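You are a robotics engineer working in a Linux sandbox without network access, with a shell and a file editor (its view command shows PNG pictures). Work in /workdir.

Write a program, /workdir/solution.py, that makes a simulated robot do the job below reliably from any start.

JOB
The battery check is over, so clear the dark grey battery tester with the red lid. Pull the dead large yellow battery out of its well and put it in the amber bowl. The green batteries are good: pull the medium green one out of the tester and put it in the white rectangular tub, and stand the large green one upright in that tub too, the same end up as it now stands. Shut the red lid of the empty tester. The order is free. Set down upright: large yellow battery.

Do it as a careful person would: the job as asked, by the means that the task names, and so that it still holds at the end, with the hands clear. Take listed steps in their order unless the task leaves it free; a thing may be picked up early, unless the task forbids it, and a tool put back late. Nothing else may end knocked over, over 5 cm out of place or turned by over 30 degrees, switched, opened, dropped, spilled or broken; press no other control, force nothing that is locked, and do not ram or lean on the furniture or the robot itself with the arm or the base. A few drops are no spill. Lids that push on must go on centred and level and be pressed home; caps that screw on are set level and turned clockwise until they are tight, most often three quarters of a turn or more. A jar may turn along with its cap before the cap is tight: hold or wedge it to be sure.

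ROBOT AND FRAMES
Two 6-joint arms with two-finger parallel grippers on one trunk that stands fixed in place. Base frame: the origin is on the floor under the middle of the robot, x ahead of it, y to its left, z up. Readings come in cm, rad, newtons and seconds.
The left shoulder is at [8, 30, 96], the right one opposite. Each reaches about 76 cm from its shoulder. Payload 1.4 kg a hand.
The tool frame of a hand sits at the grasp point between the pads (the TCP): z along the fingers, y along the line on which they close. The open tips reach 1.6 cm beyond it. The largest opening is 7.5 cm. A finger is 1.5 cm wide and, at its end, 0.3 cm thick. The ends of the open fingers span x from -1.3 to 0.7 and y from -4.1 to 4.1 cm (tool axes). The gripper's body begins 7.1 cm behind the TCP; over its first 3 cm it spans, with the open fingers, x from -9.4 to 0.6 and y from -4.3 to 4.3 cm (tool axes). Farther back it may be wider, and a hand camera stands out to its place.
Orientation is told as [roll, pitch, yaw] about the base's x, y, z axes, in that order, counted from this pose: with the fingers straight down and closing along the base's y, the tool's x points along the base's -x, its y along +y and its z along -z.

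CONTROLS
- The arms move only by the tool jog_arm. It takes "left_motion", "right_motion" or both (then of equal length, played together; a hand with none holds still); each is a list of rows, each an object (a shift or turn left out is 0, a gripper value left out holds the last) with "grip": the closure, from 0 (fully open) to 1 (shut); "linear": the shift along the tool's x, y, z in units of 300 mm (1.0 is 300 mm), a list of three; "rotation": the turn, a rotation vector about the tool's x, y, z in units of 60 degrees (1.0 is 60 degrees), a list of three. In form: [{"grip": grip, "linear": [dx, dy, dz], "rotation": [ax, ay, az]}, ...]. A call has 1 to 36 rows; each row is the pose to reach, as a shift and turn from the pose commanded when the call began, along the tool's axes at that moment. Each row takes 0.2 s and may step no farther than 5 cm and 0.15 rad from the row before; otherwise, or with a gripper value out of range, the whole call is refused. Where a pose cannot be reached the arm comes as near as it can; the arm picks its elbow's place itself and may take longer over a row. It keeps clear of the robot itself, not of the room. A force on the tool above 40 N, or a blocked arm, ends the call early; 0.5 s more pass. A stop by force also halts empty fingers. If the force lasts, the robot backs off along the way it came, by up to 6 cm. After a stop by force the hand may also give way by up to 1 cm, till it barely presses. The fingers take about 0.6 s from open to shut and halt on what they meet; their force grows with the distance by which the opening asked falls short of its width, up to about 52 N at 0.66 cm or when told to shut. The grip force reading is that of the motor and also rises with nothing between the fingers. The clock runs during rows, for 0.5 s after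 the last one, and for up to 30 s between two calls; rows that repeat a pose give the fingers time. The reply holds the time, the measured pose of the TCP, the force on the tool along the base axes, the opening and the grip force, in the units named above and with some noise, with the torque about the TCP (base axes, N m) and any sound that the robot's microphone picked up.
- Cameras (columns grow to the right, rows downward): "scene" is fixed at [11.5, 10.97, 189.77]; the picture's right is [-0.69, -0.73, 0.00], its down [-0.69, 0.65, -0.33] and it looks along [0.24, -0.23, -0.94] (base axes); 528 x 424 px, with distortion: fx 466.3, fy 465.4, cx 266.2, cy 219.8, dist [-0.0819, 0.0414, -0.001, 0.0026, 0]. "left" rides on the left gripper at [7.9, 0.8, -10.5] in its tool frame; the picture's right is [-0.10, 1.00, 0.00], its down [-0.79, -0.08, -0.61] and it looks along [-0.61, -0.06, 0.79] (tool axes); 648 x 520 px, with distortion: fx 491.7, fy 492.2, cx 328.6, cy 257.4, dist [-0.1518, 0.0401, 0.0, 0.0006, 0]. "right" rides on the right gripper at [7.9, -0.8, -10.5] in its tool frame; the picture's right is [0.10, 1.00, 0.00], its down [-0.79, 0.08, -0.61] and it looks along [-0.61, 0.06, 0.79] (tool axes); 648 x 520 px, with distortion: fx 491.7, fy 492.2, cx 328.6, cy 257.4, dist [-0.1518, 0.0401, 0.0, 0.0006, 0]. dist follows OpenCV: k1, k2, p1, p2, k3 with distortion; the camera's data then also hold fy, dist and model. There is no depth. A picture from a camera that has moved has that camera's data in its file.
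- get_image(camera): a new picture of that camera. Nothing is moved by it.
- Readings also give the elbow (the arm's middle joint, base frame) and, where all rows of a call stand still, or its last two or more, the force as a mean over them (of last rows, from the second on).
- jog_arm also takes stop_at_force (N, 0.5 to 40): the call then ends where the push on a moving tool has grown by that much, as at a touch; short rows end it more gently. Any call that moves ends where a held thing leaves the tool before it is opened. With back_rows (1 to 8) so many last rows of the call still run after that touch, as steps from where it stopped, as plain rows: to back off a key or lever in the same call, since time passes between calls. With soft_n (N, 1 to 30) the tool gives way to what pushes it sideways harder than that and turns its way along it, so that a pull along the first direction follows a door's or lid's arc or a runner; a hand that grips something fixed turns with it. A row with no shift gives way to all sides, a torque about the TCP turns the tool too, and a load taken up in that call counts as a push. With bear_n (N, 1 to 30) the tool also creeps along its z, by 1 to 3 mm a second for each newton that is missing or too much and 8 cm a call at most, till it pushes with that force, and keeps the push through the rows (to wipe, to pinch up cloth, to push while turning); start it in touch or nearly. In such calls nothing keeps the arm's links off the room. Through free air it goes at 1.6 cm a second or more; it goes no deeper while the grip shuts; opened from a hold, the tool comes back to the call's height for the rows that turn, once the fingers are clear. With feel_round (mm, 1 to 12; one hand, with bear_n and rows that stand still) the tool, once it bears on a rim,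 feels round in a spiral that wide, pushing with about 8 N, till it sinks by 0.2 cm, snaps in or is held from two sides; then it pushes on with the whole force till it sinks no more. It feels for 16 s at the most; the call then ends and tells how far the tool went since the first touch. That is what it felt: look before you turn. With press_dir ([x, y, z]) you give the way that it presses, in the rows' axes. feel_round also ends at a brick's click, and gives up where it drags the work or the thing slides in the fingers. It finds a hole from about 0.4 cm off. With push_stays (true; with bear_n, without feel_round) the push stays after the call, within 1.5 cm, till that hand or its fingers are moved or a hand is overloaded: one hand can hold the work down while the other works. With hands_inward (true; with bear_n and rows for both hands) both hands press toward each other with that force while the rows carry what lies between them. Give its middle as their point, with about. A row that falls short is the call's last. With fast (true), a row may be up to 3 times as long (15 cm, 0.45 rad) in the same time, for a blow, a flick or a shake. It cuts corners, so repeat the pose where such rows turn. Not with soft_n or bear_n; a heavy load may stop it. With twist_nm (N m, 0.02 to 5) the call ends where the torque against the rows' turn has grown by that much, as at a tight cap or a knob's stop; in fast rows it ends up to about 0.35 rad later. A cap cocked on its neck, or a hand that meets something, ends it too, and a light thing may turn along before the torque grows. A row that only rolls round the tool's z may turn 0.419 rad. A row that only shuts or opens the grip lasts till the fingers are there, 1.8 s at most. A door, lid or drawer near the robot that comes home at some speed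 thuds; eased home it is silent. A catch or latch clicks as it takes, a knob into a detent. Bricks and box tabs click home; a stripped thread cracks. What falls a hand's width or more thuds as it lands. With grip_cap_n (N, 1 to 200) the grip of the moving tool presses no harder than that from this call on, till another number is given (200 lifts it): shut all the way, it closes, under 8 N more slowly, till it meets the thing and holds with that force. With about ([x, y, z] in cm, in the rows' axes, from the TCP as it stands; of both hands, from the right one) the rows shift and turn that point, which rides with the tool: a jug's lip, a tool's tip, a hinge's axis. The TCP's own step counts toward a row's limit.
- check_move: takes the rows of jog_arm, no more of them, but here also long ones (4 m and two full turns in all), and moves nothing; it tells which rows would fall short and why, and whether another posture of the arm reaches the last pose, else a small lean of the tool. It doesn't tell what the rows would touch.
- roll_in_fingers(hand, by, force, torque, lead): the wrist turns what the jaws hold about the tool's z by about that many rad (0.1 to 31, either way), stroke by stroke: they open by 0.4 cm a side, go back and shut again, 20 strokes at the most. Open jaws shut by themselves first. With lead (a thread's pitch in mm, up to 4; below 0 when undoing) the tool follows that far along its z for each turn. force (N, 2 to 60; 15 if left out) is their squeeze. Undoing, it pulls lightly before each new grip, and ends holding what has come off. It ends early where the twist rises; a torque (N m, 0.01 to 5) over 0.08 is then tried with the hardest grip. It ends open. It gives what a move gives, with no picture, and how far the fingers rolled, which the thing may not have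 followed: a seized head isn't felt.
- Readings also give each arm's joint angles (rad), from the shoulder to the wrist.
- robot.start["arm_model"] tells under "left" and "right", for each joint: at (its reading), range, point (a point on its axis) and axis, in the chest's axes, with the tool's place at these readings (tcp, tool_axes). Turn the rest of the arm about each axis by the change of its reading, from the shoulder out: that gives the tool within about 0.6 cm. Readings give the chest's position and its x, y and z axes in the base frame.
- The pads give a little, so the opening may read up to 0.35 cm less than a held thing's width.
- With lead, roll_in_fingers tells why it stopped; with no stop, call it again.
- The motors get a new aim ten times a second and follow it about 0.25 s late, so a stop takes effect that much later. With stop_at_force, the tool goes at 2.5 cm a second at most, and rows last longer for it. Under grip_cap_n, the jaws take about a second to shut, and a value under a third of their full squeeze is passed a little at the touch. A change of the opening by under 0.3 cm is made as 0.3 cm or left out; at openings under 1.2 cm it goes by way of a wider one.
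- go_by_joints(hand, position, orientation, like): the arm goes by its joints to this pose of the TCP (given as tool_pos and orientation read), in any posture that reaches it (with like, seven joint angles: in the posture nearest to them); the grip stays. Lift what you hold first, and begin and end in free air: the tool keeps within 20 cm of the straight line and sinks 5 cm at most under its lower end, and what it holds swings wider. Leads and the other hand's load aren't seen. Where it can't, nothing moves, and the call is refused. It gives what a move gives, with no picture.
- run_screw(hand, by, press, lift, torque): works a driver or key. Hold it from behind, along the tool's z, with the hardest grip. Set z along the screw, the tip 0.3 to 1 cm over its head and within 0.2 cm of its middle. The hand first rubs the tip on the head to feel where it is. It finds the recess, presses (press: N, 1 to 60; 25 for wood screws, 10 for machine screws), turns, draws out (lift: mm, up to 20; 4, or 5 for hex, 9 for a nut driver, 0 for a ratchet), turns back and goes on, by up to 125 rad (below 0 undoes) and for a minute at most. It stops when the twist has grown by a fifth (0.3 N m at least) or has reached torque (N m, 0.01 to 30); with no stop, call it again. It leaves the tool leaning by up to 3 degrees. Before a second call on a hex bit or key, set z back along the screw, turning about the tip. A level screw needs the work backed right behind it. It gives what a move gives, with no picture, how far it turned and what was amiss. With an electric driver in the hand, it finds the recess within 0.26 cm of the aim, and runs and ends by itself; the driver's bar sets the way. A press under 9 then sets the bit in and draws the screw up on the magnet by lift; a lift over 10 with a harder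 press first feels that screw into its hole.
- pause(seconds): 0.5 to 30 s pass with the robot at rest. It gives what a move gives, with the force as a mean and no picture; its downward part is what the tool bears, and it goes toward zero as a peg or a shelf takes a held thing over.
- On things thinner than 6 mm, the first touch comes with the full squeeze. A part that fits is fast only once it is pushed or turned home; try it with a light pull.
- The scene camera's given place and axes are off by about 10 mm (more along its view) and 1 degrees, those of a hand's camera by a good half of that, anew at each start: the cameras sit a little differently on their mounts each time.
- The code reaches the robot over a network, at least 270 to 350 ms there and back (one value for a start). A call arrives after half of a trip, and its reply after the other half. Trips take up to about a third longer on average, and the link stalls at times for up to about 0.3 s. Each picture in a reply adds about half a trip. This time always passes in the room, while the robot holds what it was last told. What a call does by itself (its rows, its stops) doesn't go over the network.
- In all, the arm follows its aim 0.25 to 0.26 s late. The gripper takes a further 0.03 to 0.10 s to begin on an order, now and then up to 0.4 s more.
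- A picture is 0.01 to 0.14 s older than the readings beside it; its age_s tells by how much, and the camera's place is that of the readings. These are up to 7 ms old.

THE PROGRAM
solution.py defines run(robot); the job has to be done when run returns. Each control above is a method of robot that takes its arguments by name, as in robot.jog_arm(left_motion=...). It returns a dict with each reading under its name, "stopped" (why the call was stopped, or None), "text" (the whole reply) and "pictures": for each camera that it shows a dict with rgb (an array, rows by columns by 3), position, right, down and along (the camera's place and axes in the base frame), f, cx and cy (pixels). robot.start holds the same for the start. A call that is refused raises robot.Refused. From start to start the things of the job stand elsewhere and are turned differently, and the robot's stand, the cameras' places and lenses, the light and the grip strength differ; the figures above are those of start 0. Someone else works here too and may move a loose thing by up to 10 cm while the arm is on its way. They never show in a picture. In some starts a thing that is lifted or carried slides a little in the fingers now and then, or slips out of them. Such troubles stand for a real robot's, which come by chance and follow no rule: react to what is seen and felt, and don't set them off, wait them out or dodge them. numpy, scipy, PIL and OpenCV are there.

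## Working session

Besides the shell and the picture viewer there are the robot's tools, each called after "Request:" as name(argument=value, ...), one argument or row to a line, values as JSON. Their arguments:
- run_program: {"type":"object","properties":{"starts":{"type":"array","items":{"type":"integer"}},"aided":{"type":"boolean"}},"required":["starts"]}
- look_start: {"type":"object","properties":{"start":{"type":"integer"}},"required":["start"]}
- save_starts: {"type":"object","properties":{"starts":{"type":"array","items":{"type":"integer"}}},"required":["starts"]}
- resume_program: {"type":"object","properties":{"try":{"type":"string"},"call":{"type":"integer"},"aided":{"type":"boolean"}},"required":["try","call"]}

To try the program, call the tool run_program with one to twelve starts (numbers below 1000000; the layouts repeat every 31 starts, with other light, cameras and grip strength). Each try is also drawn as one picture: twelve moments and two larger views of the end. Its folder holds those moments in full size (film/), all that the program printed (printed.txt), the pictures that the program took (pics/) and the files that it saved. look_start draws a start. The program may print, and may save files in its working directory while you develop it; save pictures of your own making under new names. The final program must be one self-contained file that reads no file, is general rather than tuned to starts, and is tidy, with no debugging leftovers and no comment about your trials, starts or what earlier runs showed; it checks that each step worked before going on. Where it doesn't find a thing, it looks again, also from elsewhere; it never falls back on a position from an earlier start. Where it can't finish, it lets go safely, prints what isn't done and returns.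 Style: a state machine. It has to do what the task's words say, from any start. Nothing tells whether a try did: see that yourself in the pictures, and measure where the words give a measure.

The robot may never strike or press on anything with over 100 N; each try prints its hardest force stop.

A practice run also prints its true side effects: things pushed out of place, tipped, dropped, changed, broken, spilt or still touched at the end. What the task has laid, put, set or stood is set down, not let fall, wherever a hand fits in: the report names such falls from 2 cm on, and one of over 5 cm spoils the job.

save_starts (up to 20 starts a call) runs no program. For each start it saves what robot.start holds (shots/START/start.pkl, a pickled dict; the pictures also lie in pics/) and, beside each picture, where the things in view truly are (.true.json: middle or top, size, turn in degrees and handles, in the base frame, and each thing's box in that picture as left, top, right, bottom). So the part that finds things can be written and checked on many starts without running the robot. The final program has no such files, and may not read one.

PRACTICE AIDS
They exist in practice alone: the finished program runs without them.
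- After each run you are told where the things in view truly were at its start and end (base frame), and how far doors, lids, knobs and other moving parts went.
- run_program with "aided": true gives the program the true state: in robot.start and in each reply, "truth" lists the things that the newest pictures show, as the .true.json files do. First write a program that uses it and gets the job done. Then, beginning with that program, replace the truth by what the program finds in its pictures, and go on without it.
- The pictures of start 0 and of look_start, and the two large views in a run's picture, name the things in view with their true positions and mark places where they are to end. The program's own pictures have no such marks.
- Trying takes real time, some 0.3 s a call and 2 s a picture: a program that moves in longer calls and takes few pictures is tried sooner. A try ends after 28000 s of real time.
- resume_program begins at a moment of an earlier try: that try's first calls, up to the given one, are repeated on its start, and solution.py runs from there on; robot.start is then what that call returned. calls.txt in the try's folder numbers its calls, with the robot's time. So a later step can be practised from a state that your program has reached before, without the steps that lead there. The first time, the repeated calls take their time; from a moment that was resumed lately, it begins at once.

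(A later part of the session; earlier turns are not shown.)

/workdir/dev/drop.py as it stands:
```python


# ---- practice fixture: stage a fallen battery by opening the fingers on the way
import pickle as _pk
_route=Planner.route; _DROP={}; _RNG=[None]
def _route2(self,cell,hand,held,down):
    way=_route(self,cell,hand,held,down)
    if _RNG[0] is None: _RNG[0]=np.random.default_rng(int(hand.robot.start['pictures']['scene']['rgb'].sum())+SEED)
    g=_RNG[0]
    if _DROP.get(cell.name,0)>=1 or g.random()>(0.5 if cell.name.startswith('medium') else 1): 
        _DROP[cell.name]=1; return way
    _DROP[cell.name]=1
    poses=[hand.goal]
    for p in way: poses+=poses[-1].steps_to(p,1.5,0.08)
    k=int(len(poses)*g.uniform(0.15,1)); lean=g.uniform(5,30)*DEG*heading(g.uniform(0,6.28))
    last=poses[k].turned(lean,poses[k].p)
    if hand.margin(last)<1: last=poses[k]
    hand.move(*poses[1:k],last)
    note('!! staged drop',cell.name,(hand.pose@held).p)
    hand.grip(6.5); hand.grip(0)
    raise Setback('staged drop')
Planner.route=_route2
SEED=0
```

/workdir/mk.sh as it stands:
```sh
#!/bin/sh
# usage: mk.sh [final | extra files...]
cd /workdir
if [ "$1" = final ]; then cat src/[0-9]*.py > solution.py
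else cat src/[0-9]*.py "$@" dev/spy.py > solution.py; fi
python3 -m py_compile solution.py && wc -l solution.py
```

```bash
cd /workdir; cat src/70_job.py; cat dev/spy.py; cat dev/lg.sh dev/sum.sh dev/res.py
```

```text
# ---------------------------------------------------------------- the state machine

class Job:
    """Each state is a method that does its step, checks it and returns the next state."""

    CELL_TRIES, LID_TRIES, SETBACKS, SURE = 30, 6, 40, 0.7

    def __init__(self, robot):
        self.hands = [Hand(robot, side) for side in ("left", "right")]
        self.scene = Scene(robot, self.hands)
        self.cells, self.tester = self.scene.cells, self.scene.tester
        self.planner = Planner(self.hands, self.scene)
        self.hand = self.hands[0]
        self.cell = self.grasp = self.opening = self.place = self.held = None
        self.lid_shut, self.inspected, self.tries = False, [], Counter()

    def run(self):
        state, setbacks = self.wake, 0
        while state:
            try:
                state = state()
            except (Setback, ArithmeticError, ValueError, self.scene.robot.Refused) as setback:
                print(f"{state.__name__}: {setback}")
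                setbacks += 1
                state = self.recover if setbacks < self.SETBACKS else self.give_up if setbacks < self.SETBACKS + 3 else None
        left = [f"the {cell.name} is not set down in the {cell.home}" for cell in self.cells if not self.scene.is_done(cell)]
        left += [] if self.lid_shut else ["the lid is not shut"]
        print("Not done: " + "; ".join(left) if left else "The job is done.")

    # ---- moves that the states share

    def clear_of(self, hand, pose):
        """A pose drawn back from this one and high enough to travel at."""
        return hand.within_reach(pose.shifted(max(0, COUNTER + 15 - pose.p[2]) * UP - 3 * heading(hand.radial(pose.p))))

    def withdraw(self, hand):
        """Lift the hand from among the things."""
        if hand.goal.p[2] < COUNTER + 9:
            hand.swing(hand.within_reach(hand.goal.shifted(5 * UP - 1.5 * ahead(hand.goal.R))), pace=1.0)
        if hand.goal.p[2] < COUNTER + 14:
            hand.swing(self.clear_of(hand, hand.goal), FULL_OPENING)

    def park(self, hand):
        yaw = np.sign(hand.arm.base[1]) * 35 * DEG
        rest = Pose(hand.arm.base * [1, 1, 0] + 24 * heading(yaw) + (COUNTER + 17) * UP, tool_axes(yaw, 30 * DEG))
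        if norm(hand.goal.p - rest.p) > 2:
            self.withdraw(hand)
            hand.swing(rest)

    def take(self, hand):
        """Make this the working hand, with the other one out of its way."""
        for other in self.hands:
            if other is not hand:
                self.park(other)
        self.hand = hand

    def nearest_hand(self, place):
        return min(self.hands, key=lambda hand: hand.distance(place))

    def travel(self, pose):
        self.withdraw(self.hand)
        self.hand.swing(self.clear_of(self.hand, pose), FULL_OPENING)
        self.hand.swing(pose, pace=2.0)

    def look_at(self, target, least_tilt, turn=0.0):
        """Bring the working hand to where its camera shows the target under the fingertips, as steeply as asked."""
        hand = self.hand
        self.withdraw(hand)
        for share, tilt in product((1, 0.7, 0.4, 0), np.arange(least_tilt, 56 * DEG, 2 * DEG)):
            axes = tool_axes(hand.radial(target) + share * turn, tilt)
            eye = (COUNTER + 15.5) * UP + axes @ hand.told_mount.p
            far = (eye[2] - target[2]) * np.tan(tilt + 20 * DEG + 6 * DEG * ramp(tilt, 25 * DEG, 40 * DEG))
            pose = Pose((target - eye - far * ahead(axes)) * [1, 1, 0] + (COUNTER + 15.5) * UP, axes)
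            if hand.margin(pose) > 1 and (self.tester.pose is None or self.tester.depth(pose.p) < -3):
                hand.swing(pose, FULL_OPENING)
                return hand.look()
        raise Setback("there is no pose to look from")

    def holds(self):
        return -0.55 < self.hand.width - self.cell.span(self.grasp.kind) < (0.4 if self.grasp.kind == "ends" else 0.13)

    def shut(self):
        """Close the fingers. They are opened a little and closed again while the battery sticks askew."""
        hand = self.hand
        hand.grip(0)
        for _ in range(3):
            if not self.holds() and self.cell.span(self.grasp.kind) < hand.width < FULL_OPENING - 0.5:
                hand.grip(hand.width + 0.4)
                hand.grip(0)
        if not self.holds():
            raise Setback(f"the fingers did not close on the {self.cell.name} alone")

    def see_held(self):
        """Update how the battery sits in the fingers. It may have swung round the pads."""
        if not self.holds():
            raise Setback(f"the {self.cell.name} is not in the fingers")
        view = self.hand.look()
        for swing in np.array([0, -20, 20, -40, 40]) * DEG:
            guess = view.tool @ self.held.turned([0, swing, 0], 0 * UP)
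            pose, found = sight_cell(view, self.cell, guess, [0.7, 0.2, 0.7], [0.04, 0.15, 0.04], view.tool.R)
            if found > 0.45:
                self.held = view.tool.inverse() @ pose
                break

    # ---- states: getting to know the place

    def wake(self):
        for hand in self.hands:
            self.park(hand)
        return self.survey

    def survey(self):
        """Map the counter. What the scene camera does not show is looked for with the hands."""
        scene, self.cell = self.scene, None
        for hand in self.hands:
            self.park(hand)
        scene.counter = scene.look()
        missing = scene.survey(scene.counter, [scene.tester, scene.tub, scene.bowl])
        for side in (30, 0, -30):
            if missing:
                target = np.array([58, side, COUNTER])
                self.take(self.nearest_hand(target))
                missing = scene.survey(self.look_at(target, 42 * DEG), missing)
        for thing in scene.survey(scene.counter, missing, strictness=0.75):
            raise Setback(f"the {thing.NAME} was not found")
        return self.calibrate

    def calibrate(self):
        """Measure the errors of each hand against the tester."""
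        scene = self.scene
        for hand in self.hands:
            if not hand.calibrated:
                self.take(hand)
                view = self.look_at(self.tester.pose.outer(Tester.MIDDLE), 40 * DEG)
                hand.grip(4.2)
                hand.mount, found = fit_mount(hand, [view, hand.look()])
                if found < 0.45:
                    raise Setback("the fingers were not found in the picture")
                view.place()
                seen, found = sight_tester(view, self.tester.model(self.cells), self.tester.pose, 200)
                score, now = scene.find(scene.look(), self.tester)
                if found < 0.55 or (score > Tester.LEAST_SCORE and norm(now.p - self.tester.pose.p) > 1.5):
                    raise Setback("the tester is not where it was")
                hand.calibrate(view, seen, self.tester.pose)
                view.place()
                for cell in self.cells:
                    if cell.pose is None:
                        scene.spot(view, cell)
        return self.choose

    def choose(self):
        """Loose batteries come first, since they may stand in the way of those in the tester."""
        todo = [cell for cell in self.cells if not self.scene.is_done(cell) and self.tries[cell] < self.CELL_TRIES]
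        self.cell = next((cell for cell in todo if cell.pose is None), None)
        if self.cell:
            return self.search
        self.cell = next((cell for cell in todo if cell.sure_of_ends < self.SURE), None)
        if self.cell:
            return self.examine
        if not todo:
            empty = not any(cell.in_well for cell in self.cells)
            return self.check_lid if empty and not self.lid_shut and self.tries["lid"] < self.LID_TRIES else self.inspect
        loose = [cell for cell in todo if not cell.in_well][:1]
        plans = [(cell, self.planner.plan(cell, self.hand)) for cell in loose or todo]
        self.cell, grasp = min(plans, key=lambda pair: pair[1].cost if pair[1] else np.inf)
        self.tries[self.cell] += 1 if grasp else 8
        if not grasp:
            raise Setback(f"no hand can take the {self.cell.name}")
        self.take(grasp.hand)
        self.grasp = grasp
        return self.aim

    def search(self):
        """Look where the scene camera shows the battery's colour, in its well, where it was last, and all round."""
        cell, scene = self.cell, self.scene
        self.tries[cell] += 1
        targets = scene.patches(cell)[:3] + [cell.last_place] * (cell.last_place is not None)
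        targets += [self.tester.pose.p + [x, y, 0] for x, y in ((-16, -8), (-16, 8), (-10, -22), (-10, 22), (3, -12), (3, 12))]
        for target in targets:
            target = np.r_[target[:2], COUNTER + 2]
            hands = sorted(self.hands, key=lambda hand: hand.distance(target))
            for hand in hands if hands[1].distance(target) < 66 else hands[:1]:
                self.take(hand)
                view = self.look_at(target, 20 * DEG, (0, 25, -25)[self.tries[cell] % 3] * DEG)
                if cell.well is not None and self.tester.depth(target) > -2:
                    scene.check_well(view, cell)
                scene.take_stock(view)
                if cell.pose is not None:
                    return self.choose
        self.tries[cell] += 8
        raise Setback(f"the {cell.name} was not found")

    def examine(self):
        """Look at a battery that was lost from the side, until it is clear which end is which."""
        cell = self.cell
        axis, tilt = cell.pose.R[:, 2], (45 if on_end(cell.pose) else 10) * DEG
        views = [(hand, turn) for hand in self.hands for turn in np.array([-45, -20, 0, 20, 45]) * DEG
                 if hand is self.hand or hand.distance(cell.pose.p) < 66]
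        views.sort(key=lambda view: abs(heading(view[0].radial(cell.pose.p) + view[1]) @ axis)
                   + 0.4 * (view[0] is not self.hand) + 0.1 * abs(view[1]))
        for hand, turn in views[:5]:
            if cell.sure_of_ends < self.SURE:
                self.take(hand)
                if not self.scene.see_cell(self.look_at(cell.pose.p, tilt, turn), cell):
                    raise Setback(f"the {cell.name} is not where it was")
        cell.sure_of_ends = max(cell.sure_of_ends, self.SURE)
        return self.choose

    # ---- states: moving a battery

    def aim(self):
        """Look at the battery from close by; plan anew if it is not where it was thought to be."""
        cell, planned = self.cell, self.cell.pose
        self.planner.tried.append((planned.p, self.grasp))
        self.travel(self.planner.outlook(cell, self.grasp))
        if not self.scene.see_cell(self.hand.look(), cell):
            raise Setback(f"the {cell.name} is not where it was")
        if has_moved(cell.pose, planned, 10 * DEG):
            self.planner.tried.pop()
            return self.choose
        self.opening = self.grasp.opening
        before = self.planner.approach(cell, self.grasp)[0]
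        self.hand.move(self.hand.within_reach(before.shifted(UP - ahead(before.R))), opening=self.opening)
        return self.rake if self.grasp.kind == "rake" else self.reach

    def reach(self):
        """Line the fingers up just before the battery, then put them round it."""
        cell, hand, grasp = self.cell, self.hand, self.grasp
        before, grip = self.planner.approach(cell, grasp)
        for _ in range(4):
            hand.move(before, pace=0.6)
            hand.settle()
            planned = cell.pose
            if not self.scene.see_cell(hand.look(), cell) or has_moved(cell.pose, planned, 25 * DEG):
                raise Setback(f"the {cell.name} has moved")
            before, grip = self.planner.approach(cell, grasp)
            off = without(hand.pose.p - before.p, unit(grip.p - before.p))
            if abs(off @ grasp.axes[:, 1]) < 0.2 and norm(off) < 0.45:
                break
        hand.move(grip, pace=0.5)
        hand.settle(0.25)
        return self.close

    def rake(self):
        """Roll a fallen battery out into the open with the fingertips."""
        cell, hand, push = self.cell, self.hand, Planner.RAKE * self.grasp.push
        before, touch = self.planner.approach(cell, self.grasp)
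        hand.move(before, pace=0.6)
        hand.settle()
        cell.lose(cell.pose.p + push / 2)
        hand.move(touch, touch.shifted(push), pace=0.3)
        return self.survey

    def close(self):
        held = gripped(self.hand.pose.inverse() @ self.cell.pose, self.grasp.kind)
        self.shut()
        self.held, self.cell.set_down, self.inspected = held, False, []
        return self.lift

    def lift(self):
        cell, hand = self.cell, self.hand
        hand.move(hand.within_reach(hand.goal.shifted(3 * UP)), pace=0.5)
        hand.settle(0.4)
        self.see_held()
        cell.in_well = False
        return self.carry

    def carry(self):
        """Take the battery over its home, or over a spot from which it can be taken on better."""
        cell, hand, planner, home = self.cell, self.hand, self.planner, self.scene.home(self.cell)
        self.scene.follow(home)
        cost, spot, way = self.place = planner.best_place(cell, hand, self.held, hand.goal.R)
        if spot is None:
            raise Setback(f"there is no spot for the {cell.name}")
        hand.move(*planner.route(cell, hand, self.held, planner.stance(cell, self.held, spot, way)))
        hand.settle(0.4)
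        self.see_held()
        if spot.is_home and self.scene.follow(home):
            raise Setback(f"the {home.NAME} has been moved")
        if planner.place_cost(cell, hand, self.held, spot, way) > cost + 3:
            raise Setback(f"the {cell.name} has shifted in the fingers")
        return self.lower

    def lower(self):
        hand, down = self.hand, self.planner.stance(self.cell, self.held, self.place.spot, self.place.way)
        hand.move(down.shifted(1.5 * UP), pace=1.0)
        hand.settle(0.25)
        if not hand.touch_down(5.6):
            raise Setback(f"the {self.cell.name} met no floor")
        if hand.pose.p[2] > down.p[2] + 2:
            raise Setback(f"the {self.cell.name} met something above the floor")
        return self.release

    def release(self):
        cell, hand = self.cell, self.hand
        pose = hand.pose @ self.held
        hand.move(hand.goal.shifted(0.5 * (hand.pose.p[2] - hand.goal.p[2]) * UP))
        self.opening = cell.release_opening(self.held)
        hand.grip(self.opening)
        cell.pose, cell.set_down, self.held = cell.released(pose), True, None
        return self.verify

    def verify(self):
        cell = self.cell
        view = self.look_at(cell.pose.p, 32 * DEG)
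        if not self.scene.see_cell(view, cell):
            raise Setback(f"the {cell.name} did not stay as it was set down")
        return self.choose

    # ---- states: the lid

    def on_tab(self, angle, tilt, hook, above):
        """The pose in which the shut fingers lie on the end of the lid's tab and reach past it by hook."""
        tester = self.tester
        square = bearing(tester.pose.R[:, 0])
        axes = tool_axes(square + 0.6 * wrap(self.hand.radial(tester.pose.p) - square), tilt)
        return Pose(tester.pose.outer(tester.on_lid(angle, 6.17)) - axes @ [0.65, 0, 1.6 - hook] + above * UP, axes)

    def steepest_tilt(self, angle, hook, above):
        for tilt in np.arange(45, 90, 3) * DEG:
            if self.hand.margin(self.on_tab(angle, tilt, hook, above)) > 1.2:
                return tilt
        raise Setback("the lid is out of reach")

    def check_lid(self):
        """Measure the lid's angle. Until the catch has taken it, the lid rests a little ajar."""
        tester = self.tester
        self.tries["lid"] += 1
        self.take(self.nearest_hand(tester.pose.p))
        self.scene.see_lid(self.look_at(tester.pose.outer(Tester.MIDDLE), 37 * DEG))
        self.lid_shut = tester.lid < (8 if self.hand.heard_click else 1.5) * DEG
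        self.hand.heard_click = False
        if self.lid_shut or self.tries["lid"] >= self.LID_TRIES:
            return self.choose
        return self.pull_lid if tester.lid > 12 * DEG else self.press_lid

    def pull_lid(self):
        """Hook the fingers over the tab and draw the lid down along its arc."""
        hand, tester = self.hand, self.tester
        tilt = self.steepest_tilt(tester.lid, 2.2, 2.5)
        low_tilt, bear = max(self.steepest_tilt(0, 1.8, 2), min(tilt, 55 * DEG)), 1.5 + self.tries["lid"]
        arc = [self.on_tab(share * Tester.LID_OPEN, low_tilt + share * (tilt - low_tilt), 1 + 1.2 * share,
                           -0.8 - (bear - 0.8) * share) for share in np.linspace(tester.lid / Tester.LID_OPEN, 0, 11)]
        over = self.on_tab(tester.lid, tilt, 2.2, 2.5)
        hand.swing(self.clear_of(hand, over.shifted(UP - 4 * ahead(over.R))), 0)
        hand.move(hand.within_reach(over.shifted(UP)), over, pace=1.0)
        hand.settle(0.3)
        tester.lid = 0
        hand.move(*arc, pace=0.6)
        return self.check_lid if hand.heard_click else self.press_lid

    def press_lid(self):
        """Set the fingertips on the tab and press harder and harder until the catch clicks."""
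        hand, hook = self.hand, 1.8 - 0.15 * self.tries["lid"]
        over = self.on_tab(0, self.steepest_tilt(0, hook, 3.2), hook, 3.2)
        if norm(hand.goal.p - over.p) > 7:
            hand.swing(self.clear_of(hand, over), 0)
        hand.move(over, pace=1.0)
        hand.settle(0.25)
        if hand.touch_down(5) and hand.pose.p[2] > over.p[2] - 3.6:
            hand.press((10, 17, 24, 30, 35))
        return self.check_lid

    # ---- states: ending

    def inspect(self):
        """Look once more at all that was set down."""
        scene = self.scene
        for hand in self.hands:
            self.park(hand)
        scene.survey(scene.look(), [scene.tub, scene.bowl])
        for cell in self.cells:
            if scene.is_done(cell) and cell not in self.inspected:
                self.inspected.append(cell)
                self.take(self.nearest_hand(cell.pose.p))
                if not scene.see_cell(self.look_at(cell.pose.p, 32 * DEG), cell) or not scene.is_done(cell):
                    raise Setback(f"the {cell.name} is no longer in its place")
        return self.finish

    def finish(self):
        for hand in self.hands:
            self.park(hand)

    def let_go(self):
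        """Open the fingers. A battery that they still hold is first lowered onto what is under it."""
        cell, hand = self.cell, self.hand
        if self.held is not None:
            if self.holds():
                hand.touch_down(20)
                cell.set_down = True
            cell.lose((hand.pose @ self.held).p)
            self.held = None
        if cell and self.opening and hand.width < self.opening:
            hand.grip(self.opening)

    def recover(self):
        """Go on with a battery that is still held; otherwise get clear and take stock."""
        cell, hand = self.cell, self.hand
        if self.held is not None:
            hand.grip(0)
            self.tries[cell] += 2
            if self.holds() and self.tries[cell] < self.CELL_TRIES:
                return self.lift
        self.let_go()
        return self.survey

    def give_up(self):
        self.let_go()
        return self.finish


def run(robot):
    Job(robot).run()


# ======== dev harness
import pickle, os, traceback
np.set_printoptions(precision=2, suppress=True, linewidth=200)
_LOG=[]; _N=[0]
def note(*a): print(*a, file=open('log.txt','a'))
class Spy:
    def __init__(s,r): s.r=r; s.start=r.start; s.Refused=r.Refused; s.truth=r.start.get('truth'); s.clock=0; s.seen=set()
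    def __getattr__(s,name):
        def call(**kw):
            rep=getattr(s.r,name)(**kw); _LOG.append((name,{k:v for k,v in kw.items() if 'motion' not in k},rep))
            if rep.get('truth'): s.truth=rep['truth']
            if name=='get_image':
                T=[f"{t['name'].split()[0 if t['name'].endswith('y') else -1]}{t['centre']}"+(f"t{t['tilt']}" if t.get('tilt') else '')+(f"a{t['now']}" if 'now' in t else '') for t in rep.get('truth') or [] if 'batter' in t['name'] or 'bowl' in t['name']]
                T=[t for t in T if t not in s.seen]; s.seen|=set(T)
                note(f"[{len(_LOG)}] pic {kw['camera']}",' '.join(sorted(T)))
            else:
                n='left' if 'left_motion' in kw else 'right'; s.clock=rep['clock']
                extra=[l for l in rep['text'].split('\n') if not l.startswith(('left_','right_','chest','clock')) and 'joints allow' not in l and l.strip()]
                note(f"[{len(_LOG)}] {n[0]} t={rep['clock']:.0f} n={len(kw.get(n+'_motion',[]))} read={np.array(rep[n+'_tool_pos'])} F={np.array(rep[n+'_ft_force'])} w={rep[n+'_width']} gf={rep[n+'_finger_force']}",rep['stopped'] or '',extra or '')
            return rep
        return call
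def _overlay(view,items,txt=''):
    im=(255*(view.picture['rgb']/255.)**0.7).astype(np.uint8)
    for model,pose in items:
        for u in trace(view,model,pose)[1]:
            if np.abs(u).max()<3000: cv2.circle(im,tuple((u*16).astype(int)),16,(0,255,255),-1,cv2.LINE_AA,4)
    if isinstance(view,HandView): im=np.ascontiguousarray(im[::-1,::-1])
    cv2.putText(im,txt,(5,im.shape[0]-10),0,0.8,(255,0,255),2)
    _N[0]+=1; cv2.imwrite(f'o{len(_LOG):03d}_{_N[0]:03d}.jpg',im[...,::-1])
_fit=fit; _Q=[0]
def _show(view,model,P,f):
    _overlay(view,[(model,P)],f'{len(_LOG)} f={f:.2f}'); note(f"     fit {P.p} up={P.R[:,2]} f={f:.2f}",f"tool {view.tool.inner(P.p)}" if hasattr(view,'tool') and norm(view.tool.p-P.p)<4 else '')
def fit(sights,*a,**k):
    P,f=_fit(sights,*a,**k)
    if not _Q[0]: _show(*sights[0],P,f)
    return P,f
_sc=sight_cell
def sight_cell(view,cell,*a,**k):
    _Q[0]=1; P,f=_sc(view,cell,*a,**k); _Q[0]=0; _show(view,cell.model,P,f)
    if hasattr(view,'tool'): _SIGHTS.append(_dumps(dict(n=len(_LOG),camera=view.camera,tool=view.tool,width=view.width,side=view.hand.side,screens=view.screens,cell=cell.name,args=a,pose=P,found=f)))
    return P,f
def _scored(name):
    f=globals()[name]
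    def g(view,*a):
        _Q[0]=1; sc,P=f(view,*a); _Q[0]=0; note(f"     {name} {sc:.2f}",P and P.p[:2],P and round(bearing(P.R[:,0])/DEG)); return sc,P
    globals()[name]=g
for _n in ('find_tub','find_bowl','find_tester'): _scored(_n)
def _noted(cls,name,fmt):
    f=getattr(cls,name) if cls else globals()[name]
    def g(*a,**k):
        r=f(*a,**k); note('    ',name,fmt(r,*a)); return r
    setattr(cls,name,g) if cls else globals().__setitem__(name,g)
_noted(None,'lid_angle',lambda r,*a:round(r/DEG)); _noted(None,'end_evidence',lambda r,*a:round(float(r),2))
_noted(Planner,'route',lambda r,*a:[x.p for x in r]); _noted(Scene,'patches',lambda r,*a:[x[:2] for x in r])
_noted(Planner,'plan',lambda r,s,c,h:(c.name,r and (r.hand.side,r.kind,round(float(r.cost),1))))
import io
_SNAP=[]; _SIGHTS=[]
class _P(pickle.Pickler):
    def persistent_id(s,o):
        if isinstance(o,Spy): return 'ROBOT'
        if isinstance(o,type) and globals().get(o.__name__) is o and o.__name__ not in('Rotation',): return o.__name__
        if isinstance(o,np.ndarray) and o.size>100000 and o.dtype!=np.uint8 and s.lean: return 'BIG'
        if isinstance(o,dict) and 'arm_model' in o and s.lean: return 'BIG'
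def _dumps(o,lean=True):
    b=io.BytesIO(); p=_P(b); p.lean=lean; p.dump(o); return b.getvalue()
def _loads(b,robot=None):
    u=pickle.Unpickler(io.BytesIO(b)); u.persistent_load=lambda k: robot if k=='ROBOT' else None if k=='BIG' else globals()[k]
    return u.load()
def _snap(job):
    c=job.scene.counter; job.scene.counter=None; a=job.planner; job.planner=a.tried
    b=_dumps(job); job.scene.counter=c; job.planner=a; return b
def restore(run_dir,call,robot,state=None):
    """the job as it was at the last state boundary at or before that call"""
    n,name,b=[x for x in pickle.load(open(f'/workdir/runs/{run_dir}/snap.pkl','rb')) if x[0]<=call and state in(None,x[1])][-1]
    job=_loads(b,robot); S,L=pickle.load(open(f'/workdir/runs/{run_dir}/log.pkl','rb'))
    job.planner=Planner(job.hands,job.scene); job.__dict__.setdefault('grasp',Grasp(0,job.hand,None,'top',5))
    for h in job.hands:
        if 'left_tool_pos' in robot.start: h.reply=robot.start
        elif h.reply is None: h.reply=S
        if n!=call: h.resync()
    pics=[e[2] for e in L[:n] if e[0]=='get_image' and e[1]['camera']=='scene']
    if pics: job.scene.counter=View(pics[0]['pictures']['scene'])
    return job,name
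def _wrap(name):
    f=getattr(Job,name)
    def g(self):
        _SNAP.append((len(_LOG),name,_snap(self)))
        x=''
        if name=='aim':
            A=self.grasp.axes; x=f"{self.grasp.kind} o{self.grasp.opening:.1f} {self.hand.side} t {standing_tilt(self.cell.pose.R[:,2]@A)/DEG:.0f} tilt {np.arccos(-A[2,2])/DEG:.0f} yaw {bearing(A[:,2])/DEG:.0f} slope {np.arcsin(A[2,1])/DEG:.0f} skew {np.arcsin(abs(self.cell.pose.R[:,2]@A[:,1]))/DEG:.0f} at {self.cell.pose.p} up {self.cell.pose.R[:,2]}"
        if name=='lower': x=f"place {self.place.spot.point} axis {self.place.way.axis} c{self.place.cost:.1f} {self.place.spot.is_home} held {self.held.p} {self.held.R[:,2]}"
        note(f"== {name}",self.cell.name if self.cell else '',x)
        try: return f(self)
        except Setback as e: note('!! SETBACK',name,e); raise
        except Exception as e: note('!! CRASH',name,traceback.format_exc()); raise
    g.__name__=name; setattr(Job,name,g)
import inspect,re
_src=open('/workdir/src/70_job.py').read().split('# ---- states',1)[1]
for _n in re.findall(r'    def (\w+)\(self\):',_src):
    if _n!='let_go': _wrap(_n)
_run=run
def run(robot):
    try: _run(Spy(robot))
    finally: _save(robot)
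def _save(robot):
    pickle.dump((robot.start,_LOG),open('log.pkl','wb')); pickle.dump(_SNAP,open('snap.pkl','wb')); pickle.dump(_SIGHTS,open('sights.pkl','wb'))
#!/bin/sh
# lg.sh RUN FROM TO : states, pictures and setbacks between two calls
awk -v a=$2 -v b=$3 '/^\[/{n=substr($1,2)+0} n>=a&&n<=b' /workdir/runs/$1/log.txt | grep -v "find_\|^== \(recover\|survey\|calibrate\|choose\)\|pic scene *$" | if [ -z "$4" ]; then grep -v "^     fit\|^\[[0-9]*\] [lr] t=.*gf=[0-9.]* *$"; else cat; fi | sed 's/np.float64//; s/ battery//g; s/array//g; s/the commanded pose.*//' | cut -c1-210
#!/bin/sh
# short trace of runs: sum.sh 018
for d in /workdir/runs/$1_start*; do echo "--- $(basename $d) $(grep -c '^\[' $d/log.txt) calls $(grep -o ' t=[0-9]*' $d/log.txt | tail -1) lid $(grep lid_angle $d/log.txt | awk '{printf "%s ",$2}') presses $(sed -n '/== press_lid/,/== check_lid/p' $d/log.txt | grep -c '^\[') clicks $(grep -c click $d/log.txt)"; awk '/^\[/{n=$1} /^!!/{print n, substr($0,12,110)} /^== (examine|hang|search)/{print n,$0}' $d/log.txt | head -${2:-14}; done


def run(robot):
    best=None
    for line in open('/workdir/dev/resume.txt'):
        d,call,*state=line.split(); call=int(call)
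        t=[float(l.split()[1]) for l in open(f'/workdir/runs/{d}/calls.txt') if l.split()[0]==str(call)][0]
        gap=abs(t-robot.start['clock'])
        if best is None or gap<best[0]: best=(gap,d,call,state[0] if state else None)
    assert best[0]<1.5,best
    job,name=restore(best[1],best[2],robot,best[3])
    note('resumed',best,name)
    if name=='pull_lid' and best[1]<'020': name='check_lid'
    job.wake=getattr(job,name); job.run()
```

```bash
cd /workdir; dev/sum.sh 035; dev/lg.sh 035_start0 0 400 | grep -v "^     \(route\|patches\)" | cut -c1-170 | head -120
```

```text
--- 035_start0 258 calls  t=484 lid 100 1  presses 7 clicks 1
[30] rop large green battery [ 46.07 -29.66 100.64]
[32] carry staged drop
[37] == search large green battery 
[40] == examine large green battery 
[158] rop large yellow battery [ 50.86   9.23 101.34]
[160] carry staged drop
[165] == search large yellow battery 
--- 035_start3 316 calls  t=591 lid 100 0  presses 11 clicks 1
[32] rop large green battery [ 53.27   7.83 100.25]
[34] carry staged drop
[39] == search large green battery 
[42] == examine large green battery 
[62] == search large green battery 
[65] == examine large green battery 
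[160] rop large yellow battery [ 59.03  36.67 101.86]
[162] carry staged drop
[167] == search large yellow battery 
[170] == examine large yellow battery 
== wake  
[5] pic scene bowl[51.6, 9.9, 93.6] large[39.8, -19.0, 94.4] large[52.0, -6.6, 95.6] lid[55.4, -10.0, 101.3]a100.0 medium[52.0, -10.8, 96.2] tester[51.2, -10.0, 95.0] tub
[7] pic left 
[9] pic left 
     end_evidence 0.8
[13] pic right 
[15] pic right 
     plan ('large green', ('right', 'top', 0.9))
== aim large green top o5.8 right t 40 tilt 40 yaw -12 slope 0 skew 0 at [ 40.14 -18.97  94.3 ] up [0. 0. 1.]
[19] pic right 
     end_evidence 0.46
== reach large green 
[22] pic right 
     end_evidence 0.47
== close large green 
== lift large green 
[28] pic right large[39.4, -19.1, 97.2]t1
== carry large green 
!! staged drop large green [ 46.07 -29.66 100.64]
!! SETBACK carry staged drop
[37] pic scene large[50.9, -30.1, 93.5]t90 tub[44.4, -31.6, 93.4]
== search large green 
[40] pic right 
     end_evidence -0.52
== examine large green 
[42] pic right 
     end_evidence 1.04
     plan ('large green', ('right', 'side', 9.7))
== aim large green side o4.3 right t 124 tilt 36 yaw 17 slope 8 skew 6 at [ 51.08 -30.37  93.79] up [ 1.   -0.02  0.01]
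[45] pic right 
     end_evidence 0.22
== reach large green 
[52] pic right 
     end_evidence 0.55
== close large green 
== lift large green 
[59] pic right large[50.9, -30.2, 96.3]t91
== carry large green 
[62] pic right large[38.1, -10.0, 99.8]t96
== lower large green place [ 37.76 -10.2   91.4 ] axis [-0.61  0.79 -0.12] c13.3 False held [-0.06 -0.02  0.77] [-0.81  0.03  0.59]
== release large green 
== verify large green 
[74] pic right large[38.0, -9.9, 93.1]t90
     end_evidence 0.75
     plan ('large green', ('right', 'neck', 1.8))
== aim large green neck o4.8 right t 50 tilt 41 yaw -47 slope -6 skew 0 at [ 38.25 -10.17  93.5 ] up [-0.59  0.81 -0.02]
[77] pic right 
     end_evidence 0.82
== reach large green 
[81] pic right 
     end_evidence 0.88
[83] pic right 
     end_evidence 0.86
== close large green 
== lift large green 
[89] pic right large[38.0, -9.8, 95.9]t90
== carry large green 
[90] pic scene large[38.0, -9.8, 96.0]t90
[94] pic right large[48.6, -32.2, 100.5]t1
== lower large green place [ 48.46 -32.81  91.8 ] axis [0. 0. 1.] c0.9 True held [ 1.04 -0.02  2.01] [-0.77 -0.   -0.64]
== release large green 
== verify large green 
[106] pic right large[49.1, -32.1, 94.8]
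     end_evidence 0.93
     plan ('large yellow', ('right', 'top', 0.6))
     plan ('medium green', ('right', 'top', 0.4))
== aim medium green top o3.3 right t 45 tilt 45 yaw 12 slope 0 skew 0 at [ 52.75 -10.95  96.2 ] up [0. 0. 1.]
[109] pic right 
== reach medium green 
[116] pic right 
[118] pic right 
== close medium green 
== lift medium green 
[124] pic right large[52.1, -6.5, 95.6] medium[52.1, -10.7, 98.8]
== carry medium green 
[127] pic right medium[40.1, -31.1, 99.9]t3
== lower medium green place [ 40.54 -31.69  91.8 ] axis [ 0. -0.  1.] c0.2 True held [0.32 0.08 1.15] [-0.74  0.02 -0.67]
== release medium green 
== verify medium green 
[140] pic right medium[41.7, -31.3, 94.3]
     end_evidence 0.81
     plan ('large yellow', ('right', 'top', 0.5))
== aim large yellow top o4.0 right t 52 tilt 52 yaw 7 slope 0 skew 0 at [52.33 -6.58 95.83] up [0. 0. 1.]
[143] pic right 
== reach large yellow 
[149] pic right 
== close large yellow 
== lift large yellow 
[156] pic right large[52.0, -6.7, 98.3] lid[55.1, -10.2, 101.3]a100.0 tester[50.9, -10.3, 95.0]
== carry large yellow 
!! staged drop large yellow [ 50.86   9.23 101.34]
!! SETBACK carry staged drop
[165] pic scene large[51.4, 9.2, 93.7]t90
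== search large yellow 
[168] pic left 
     end_evidence 0.79
     plan ('large yellow', ('left', 'side', 7.5))
== aim large yellow side o5.0 left t 101 tilt 18 yaw -58 slope 14 skew 4 at [51.96  9.65 93.47] up [-0.38 -0.93 -0.01]
[171] pic left 
     end_evidence 0.86
== reach large yellow 
[175] pic left 
     end_evidence 1.13
== close large yellow 
== lift large yellow 
[180] pic left large[51.4, 9.1, 96.6]t90
== carry large yellow 
[181] pic scene large[51.4, 9.0, 96.6]t90
[183] pic left large[36.6, -4.7, 99.5]t94
== lower large yellow place [37.29 -4.28 91.4 ] axis [-0.91 -0.41 -0.08] c12.8 False held [-0.2   0.01  1.02] [-0.98 -0.02  0.19]
== release large yellow 
== verify large yellow 
[198] pic left large[36.2, -3.8, 93.0]t90
     end_evidence 0.87
     plan ('large yellow', ('left', 'neck', 1.7))
== aim large yellow neck o5.0 left t 48 tilt 44 yaw 20 slope 8 skew 4 at [36.69 -3.72 93.31] up [-0.9  -0.42 -0.03]
[201] pic left 
     end_evidence 0.69
== reach large yellow 
[207] pic left 
```

```bash
cd /workdir; ./mk.sh dev/drop.py
```

```text
2052 solution.py
```

Request:
run_program(
  starts=[1,4,6,7],
  aided=true,
)

```text
start 1: the program ran to its end; ended at 546 s after 305 calls; force stops 0; side effects: d cell1 was dropped, not set down; large battery was let fall 2 cm into its place; large battery was let fall 6 cm into its place; picture: runs/036_start1/film.png
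truly, at the start (base frame, cm): large battery middle [67.0, 18.4, 95.6], turned -90.0 degrees; amber bowl middle [66.9, 36.1, 93.6], turned -91.0 degrees; medium battery middle [67.0, 14.2, 96.2], turned -90.0 degrees; battery tub middle [58.6, -10.3, 93.4], turned 84.0 degrees; large battery middle [49.9, 5.0, 94.4], turned -103.0 degrees; battery tester lid middle [70.4, 15.0, 101.3], turned to 100.0 degrees (shut 0.0, open 100.0); battery tester middle [66.2, 15.0, 95.0], turned -90.0 degrees; led candle middle [75.6, -12.7, 99.3], turned 60.0 degrees; led candle middle [74.1, 52.4, 99.4], turned 10.0 degrees; bunch of bananas middle [77.8, -37.6, 107.7], turned -90.0 degrees; banana stand middle [80.2, -35.8, 106.5], turned -90.0 degrees
truly, at the end (base frame, cm): large battery middle [67.8, 35.4, 95.0], turned -114.0 degrees; amber bowl middle [66.9, 36.1, 93.6], turned -91.0 degrees; medium battery middle [57.5, -9.2, 94.3], turned -112.0 degrees; battery tub middle [60.0, -7.1, 93.4], turned 80.0 degrees; large battery middle [60.8, -2.4, 94.8], turned -156.0 degrees; battery tester lid middle [67.4, 15.1, 99.2], turned to -0.0 degrees (shut 0.0, open 100.0); headlamp switch middle [61.7, -54.0, 98.2], slid to -0.0 (shut 0.0, open 0.2); headlamp head middle [61.0, -53.9, 95.0], turned to 0.0 degrees (shut 0.0, open 60.0); tail cap middle [60.5, -70.7, 107.2], turned -160.0 degrees; short flashlight switch middle [59.9, -68.9, 95.8], slid to -0.0 (shut 0.0, open 0.2); headlamp middle [65.4, -54.4, 95.8], turned -96.0 degrees
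truly, parts that move: battery tester lid turns from 0 (shut) to 100 (open) degrees: 100 at the start, -0 to 100 on the way, -0 at the end; two-way radio weather key slides from 0 (shut) to 2 (open) mm: -0 at the start, -0 to -0 on the way, -0 at the end; two-way radio one key slides from 0 (shut) to 1 (open) mm: -0 at the start, -0 to -0 on the way, -0 at the end; two-way radio four key slides from 0 (shut) to 1 (open) mm: -0 at the start, -0 to -0 on the way, -0 at the end; two-way radio seven key slides from 0 (shut) to 1 (open) mm: -0 at the start, -0 to -0 on the way, -0 at the end; two-way radio two key slides from 0 (shut) to 1 (open) mm: -0 at the start, -0 to -0 on the way, -0 at the end; two-way radio five key slides from 0 (shut) to 1 (open) mm: -0 at the start, -0 to -0 on the way, -0 at the end; two-way radio talk key slides from 0 (shut) to 2 (open) mm: -0 at the start, -0 to -0 on the way, -0 at the end
carry: staged drop
carry: staged drop
The job is done.

start 4: the program ran to its end; ended at 727 s after 364 calls; force stops 0; side effects: none; picture: runs/036_start4/film.png
truly, at the start (base frame, cm): large battery middle [67.0, 18.4, 95.6], turned -90.0 degrees; amber bowl middle [65.9, 33.1, 93.6], turned -92.0 degrees; medium battery middle [67.0, 14.2, 96.2], turned -90.0 degrees; battery tub middle [60.2, -13.8, 93.4], turned 73.0 degrees; large battery middle [55.6, 10.9, 94.4], turned 31.0 degrees; battery tester lid middle [70.4, 15.0, 101.3], turned to 100.0 degrees (shut 0.0, open 100.0); battery tester middle [66.2, 15.0, 95.0], turned -90.0 degrees; led candle middle [75.6, -12.7, 99.3], turned 60.0 degrees; led candle middle [74.1, 52.4, 99.4], turned 10.0 degrees; bunch of bananas middle [77.8, -37.6, 107.7], turned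 -90.0 degrees; banana stand middle [80.2, -35.8, 106.5], turned -90.0 degrees
truly, at the end (base frame, cm): large battery middle [66.6, 32.9, 95.0], turned 136.0 degrees; amber bowl middle [65.9, 33.1, 93.6], turned -92.0 degrees; medium battery middle [60.1, -17.4, 94.3], turned -128.0 degrees; battery tub middle [60.2, -13.9, 93.4], turned 73.0 degrees; large battery middle [61.9, -9.8, 94.8], turned 151.0 degrees; battery tester lid middle [67.3, 15.3, 99.2], turned to -0.0 degrees (shut 0.0, open 100.0); headlamp switch middle [61.7, -54.0, 98.2], slid to -0.0 (shut 0.0, open 0.2); headlamp head middle [61.0, -53.9, 95.0], turned to 0.0 degrees (shut 0.0, open 60.0); headlamp middle [65.4, -54.4, 95.8], turned -96.0 degrees; tail cap middle [60.5, -70.7, 107.2], turned -160.0 degrees; short flashlight switch middle [59.9, -68.9, 95.8], slid to -0.0 (shut 0.0, open 0.2)
truly, parts that move: battery tester lid turns from 0 (shut) to 100 (open) degrees: 100 at the start, -0 to 100 on the way, -0 at the end; headlamp switch slides from 0 (shut) to 2 (open) mm: -0 at the start, -0 to -0 on the way, -0 at the end; headlamp head turns from 0 (shut) to 60 (open) degrees: 0 at the start, 0 to 0 on the way, 0 at the end; short flashlight switch slides from 0 (shut) to 2 (open) mm: -0 at the start, -0 to -0 on the way, -0 at the end; two-way radio power knob turns from 0 (shut) to 240 (open) degrees: 0 at the start, 0 to 0 on the way, 0 at the end; two-way radio weather key slides from 0 (shut) to 2 (open) mm: -0 at the start, -0 to -0 on the way, -0 at the end; two-way radio one key slides from 0 (shut) to 1 (open) mm: -0 at the start, -0 to -0 on the way, -0 at the end; two-way radio four key slides from 0 (shut) to 1 (open) mm: -0 at the start, -0 to -0 on the way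, -0 at the end
reach: the large green battery has moved
carry: the right arm stopped: out of reach
search: the right arm stopped: out of reach
carry: staged drop
The job is done.

start 6: the program ran to its end; ended at 1026 s after 506 calls; force stops 0; side effects: c cell1 was dropped, not set down; medium battery was let fall 90 cm into its place; picture: runs/036_start6/film.png
truly, at the start (base frame, cm): large battery middle [67.0, 18.4, 95.6], turned -90.0 degrees; amber bowl middle [55.7, 35.9, 93.6], turned 161.0 degrees; medium battery middle [67.0, 14.2, 96.2], turned -90.0 degrees; battery tub middle [55.5, -17.0, 93.4], turned -39.0 degrees; large battery middle [48.6, 14.5, 94.4], turned 44.0 degrees; battery tester lid middle [70.4, 15.0, 101.3], turned to 100.0 degrees (shut 0.0, open 100.0); headlamp head middle [61.0, -53.9, 95.0], turned to 0.0 degrees (shut 0.0, open 60.0); headlamp middle [65.4, -54.4, 95.8], turned -96.0 degrees; battery tester middle [66.2, 15.0, 95.0], turned -90.0 degrees; led candle middle [75.6, -12.7, 99.3], turned 60.0 degrees; headlamp band middle [69.0, -60.7, 93.1], its own corners [[63.3, -58.0, 91.5], [64.1, -50.4, 91.5], [64.1, -50.4, 94.7], [63.3, -58.0, 94.7]], 18% lying open; bunch of bananas middle [77.8, -37.6, 107.7], turned -90.0 degrees; banana stand middle [80.2, -35.8, 106.5], turned -90.0 degrees; led candle middle [74.4, -53.5, 100.6], turned 110.0 degrees
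truly, at the end (base frame, cm): large battery middle [56.6, 35.2, 95.0], turned -16.0 degrees; amber bowl middle [55.7, 35.8, 93.6], turned 161.0 degrees; medium battery middle [7.1, -16.4, 5.8], turned 110.0 degrees; battery tub middle [58.2, -16.5, 93.4], turned -35.0 degrees; large battery middle [60.5, -17.6, 94.8], turned 50.0 degrees; battery tester lid middle [67.4, 15.2, 99.2], turned to -0.0 degrees (shut 0.0, open 100.0); headlamp switch middle [61.7, -54.0, 98.2], slid to -0.0 (shut 0.0, open 0.2); headlamp head middle [61.0, -53.9, 95.0], turned to 0.0 degrees (shut 0.0, open 60.0); headlamp middle [65.4, -54.4, 95.8], turned -96.0 degrees; tail cap middle [60.5, -70.7, 107.2], turned -160.0 degrees
truly, parts that move: battery tester lid turns from 0 (shut) to 100 (open) degrees: 100 at the start, -0 to 100 on the way, -0 at the end; headlamp head turns from 0 (shut) to 60 (open) degrees: 0 at the start, 0 to 0 on the way, 0 at the end; headlamp switch slides from 0 (shut) to 2 (open) mm: -0 at the start, -0 to -0 on the way, -0 at the end; two-way radio enter key slides from 0 (shut) to 1 (open) mm: -0 at the start, -0 to -0 on the way, -0 at the end; two-way radio zero key slides from 0 (shut) to 1 (open) mm: -0 at the start, -0 to -0 on the way, -0 at the end; two-way radio nine key slides from 0 (shut) to 1 (open) mm: -0 at the start, -0 to -0 on the way, -0 at the end; two-way radio eight key slides from 0 (shut) to 1 (open) mm: -0 at the start, -0 to -0 on the way, -0 at the end; two-way radio weather key slides from 0 (shut) to 2 (open) mm: -0 at the start, -0 to -0 on the way, -0 at the end
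carry: staged drop
carry: the right arm stopped: stopped in row 6 (right hand): the held thing left the tool; the commanded pose is now the measured one
lift: the right arm stopped: stopped in row 1 (right hand): the held thing left the tool; the commanded pose is now the measured one
carry: the right arm stopped: stopped in row 4 (right hand): the held thing left the tool; the commanded pose is now the measured one
carry: staged drop
carry: staged drop
search: the medium green battery was not found
search: the medium green battery was not found
search: the medium green battery was not found
Not done: the medium green battery is not set down in the tub

start 7: the program ran to its end; ended at 447 s after 254 calls; force stops 0; side effects: d cell3 was dropped, not set down; large battery was let fall 7 cm into its place; picture: runs/036_start7/film.png
truly, at the start (base frame, cm): large battery middle [57.0, -1.6, 95.6], turned -90.0 degrees; amber bowl middle [46.0, 17.2, 93.6], turned 164.0 degrees; medium battery middle [57.0, -5.8, 96.2], turned -90.0 degrees; battery tub middle [48.2, -32.5, 93.4], turned 180.0 degrees; large battery middle [37.7, -15.0, 94.4], turned -17.0 degrees; battery tester lid middle [60.4, -5.0, 101.3], turned to 100.0 degrees (shut 0.0, open 100.0); led candle middle [64.1, 32.4, 99.4], turned 10.0 degrees; headlamp head middle [51.0, -73.9, 95.0], turned to 0.0 degrees (shut 0.0, open 60.0); headlamp switch middle [51.7, -74.0, 98.2], slid to -0.0 (shut 0.0, open 0.2); led candle middle [65.6, -32.7, 99.3], turned 60.0 degrees; headlamp middle [55.4, -74.4, 95.8], turned -96.0 degrees; battery tester middle [56.2, -5.0, 95.0], turned -90.0 degrees
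truly, at the end (base frame, cm): large battery middle [47.1, 16.1, 95.0], turned -56.0 degrees; amber bowl middle [46.0, 17.2, 93.6], turned 164.0 degrees; medium battery middle [53.8, -30.9, 94.3], turned -146.0 degrees; battery tub middle [48.2, -32.5, 93.4], turned 179.0 degrees; large battery middle [45.2, -31.0, 94.8], turned 103.0 degrees; battery tester lid middle [57.5, -5.3, 99.2], turned to -0.0 degrees (shut 0.0, open 100.0); led candle middle [64.1, 32.4, 99.4], turned 10.0 degrees; led candle middle [65.6, -32.7, 99.3], turned 60.0 degrees; headlamp switch middle [51.7, -74.0, 98.2], slid to -0.0 (shut 0.0, open 0.2); headlamp head middle [51.0, -73.9, 95.0], turned to 0.0 degrees (shut 0.0, open 60.0); bunch of bananas middle [67.8, -57.6, 107.7], turned -90.0 degrees; headlamp middle [55.4, -74.4, 95.8], turned -96.0 degrees
truly, parts that move: battery tester lid turns from 0 (shut) to 100 (open) degrees: 100 at the start, -0 to 100 on the way, -0 at the end; headlamp head turns from 0 (shut) to 60 (open) degrees: 0 at the start, 0 to 0 on the way, 0 at the end; headlamp switch slides from 0 (shut) to 2 (open) mm: -0 at the start, -0 to -0 on the way, -0 at the end; two-way radio talk key slides from 0 (shut) to 2 (open) mm: -0 at the start, -0 to -0 on the way, -0 at the end; two-way radio power knob turns from 0 (shut) to 240 (open) degrees: 0 at the start, 0 to 0 on the way, 0 at the end; two-way radio weather key slides from 0 (shut) to 2 (open) mm: -0 at the start, -0 to -0 on the way, -0 at the end; two-way radio one key slides from 0 (shut) to 1 (open) mm: -0 at the start, -0 to -0 on the way, -0 at the end; two-way radio four key slides from 0 (shut) to 1 (open) mm: -0 at the start, -0 to -0 on the way, -0 at the end
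carry: staged drop
carry: staged drop
The job is done.
```

```bash
cd /workdir; dev/sum.sh 036 30; dev/lg.sh 036_start4 0 130 | grep -v "^     \(patches\|end_ev\)" | cut -c1-190 | head -70
```

```text
--- 036_start1 305 calls  t=546 lid 100 0  presses 8 clicks 1
[18] == search large green battery 
[40] rop large green battery [ 57.59  -4.55 101.8 ]
[42] carry staged drop
[47] == search large green battery 
[50] == examine large green battery 
[66] == search large green battery 
[69] == examine large green battery 
[82] == search large green battery 
[185] rop large yellow battery [ 63.57  25.6  101.82]
[187] carry staged drop
[192] == search large yellow battery 
--- 036_start4 364 calls  t=726 lid 100 0  presses 10 clicks 1
[18] == search large green battery 
[33] reach the large green battery has moved
[38] == search large green battery 
[41] == examine large green battery 
[63] rop large green battery [ 60.45  -6.2  101.57]
[64] carry the right arm stopped: out of reach
[69] == search large green battery 
[71] search the right arm stopped: out of reach
[73] == search large green battery 
[76] == examine large green battery 
[100] == search large green battery 
[103] == examine large green battery 
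[207] rop large yellow battery [ 63.63  16.62 101.74]
[209] carry staged drop
[216] == search large yellow battery 
--- 036_start6 506 calls  t=1026 lid 100 0  presses 9 clicks 1
[34] rop large green battery [ 54.26  -9.13 100.88]
[36] carry staged drop
[41] == search large green battery 
[44] == examine large green battery 
[66] carry the right arm stopped: stopped in row 6 (right hand): the held thing left the tool; the commanded pose i
[71] == search large green battery 
[74] == examine large green battery 
[125] lift the right arm stopped: stopped in row 1 (right hand): the held thing left the tool; the commanded pose is
[131] == search large green battery 
[134] == examine large green battery 
[192] carry the right arm stopped: stopped in row 4 (right hand): the held thing left the tool; the commanded pose i
[197] == search large green battery 
[258] rop large yellow battery [ 55.55  31.76 101.01]
[260] carry staged drop
[265] == search large yellow battery 
[371] rop medium green battery [ 54.15  -8.88 100.46]
[373] carry staged drop
[378] == search medium green battery 
[409] search the medium green battery was not found
[411] == search medium green battery 
[442] search the medium green battery was not found
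[444] == search medium green battery 
[475] search the medium green battery was not found
--- 036_start7 254 calls  t=446 lid 100 1  presses 8 clicks 1
[16] == search large green battery 
[33] rop large green battery [ 50.75 -31.33 100.83]
[35] carry staged drop
[40] == search large green battery 
[138] rop large yellow battery [ 46.38  10.59 103.3 ]
[140] carry staged drop
[145] == search large yellow battery 
== wake  
[7] pic scene bowl[65.9, 33.1, 93.6] large[55.6, 10.9, 94.4] large[67.0, 18.4, 95.6] lid[70.4, 15.0, 101.3]a100.0 medium[67.0, 14.2, 96.2] tub[60.2, -13.8, 93.4]
[9] pic left tester[66.2, 15.0, 95.0]
[11] pic left 
[15] pic right 
[17] pic right 
== search large green 
[22] pic left 
     plan ('large green', ('right', 'top', 1.5))
== aim large green top o5.8 right t 58 tilt 58 yaw 38 slope 0 skew 0 at [55.81  8.48 94.47] up [0. 0. 1.]
[26] pic right 
== reach large green 
[33] pic right large[58.4, 5.7, 94.4]
!! SETBACK reach the large green has moved
== search large green 
[41] pic left 
== examine large green 
[43] pic left 
     plan ('large green', ('right', 'top', 1.2))
== aim large green top o5.8 right t 60 tilt 60 yaw 32 slope 0 skew 0 at [58.79  3.35 94.81] up [0. 0. 1.]
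[47] pic right 
== reach large green 
[52] pic right 
== close large green 
== lift large green 
[61] pic right large[58.6, 5.6, 97.3]
== carry large green 
[62] pic scene large[58.6, 5.6, 97.4]
!! staged drop large green [ 60.45  -6.2  101.57]
[64] r t=139 n=3 read=[ 60.95  -4.14 100.9 ] F=[1.3 1.4 0.3] w=6.51 gf=0.1  ["right hand out of reach, approached as far as the arm can: row 1 (row 1: the arm can't take that pose from this 
!! SETBACK carry the right arm stopped: out of reach
[69] pic scene large[61.3, 0.8, 93.1]t90 tub[60.2, -13.9, 93.4]
== search large green 
[71] r t=158 n=20 read=[ 50.19 -14.39 108.04] F=[5.4 0.2 4.2] w=7.5 gf=0.0  ['right hand out of reach, approached as far as the arm can: row 20 (row 20: joint 4 at its end (1 is at the shoul
!! SETBACK search the right arm stopped: out of reach
== search large green 
[76] pic right 
== examine large green 
[78] pic right 
[80] pic right 
[83] pic left 
[86] pic right 
[89] pic left 
     plan ('large green', ('left', 'rake', 15.0))
== aim large green rake o0.0 left t -41 tilt 55 yaw -30 slope 0 skew 78 at [61.38 -1.75 93.21] up [ 0.31  0.95 -0.02]
[92] pic left 
== rake large green 
[100] pic scene large[56.0, 2.5, 93.1]t90
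== search large green 
[103] pic right 
== examine large green 
[105] pic right 
[107] pic right 
[110] pic left 
[112] pic left 
[115] pic right 
     plan ('large green', ('right', 'side', 8.8))
== aim large green side o5.0 right t 137 tilt 48 yaw 58 slope -13 skew 3 at [55.5  -0.29 93.33] up [ 0.29  0.96 -0.01]
[118] pic right 
== reach large green 
[125] pic right 
[129] pic right 
```

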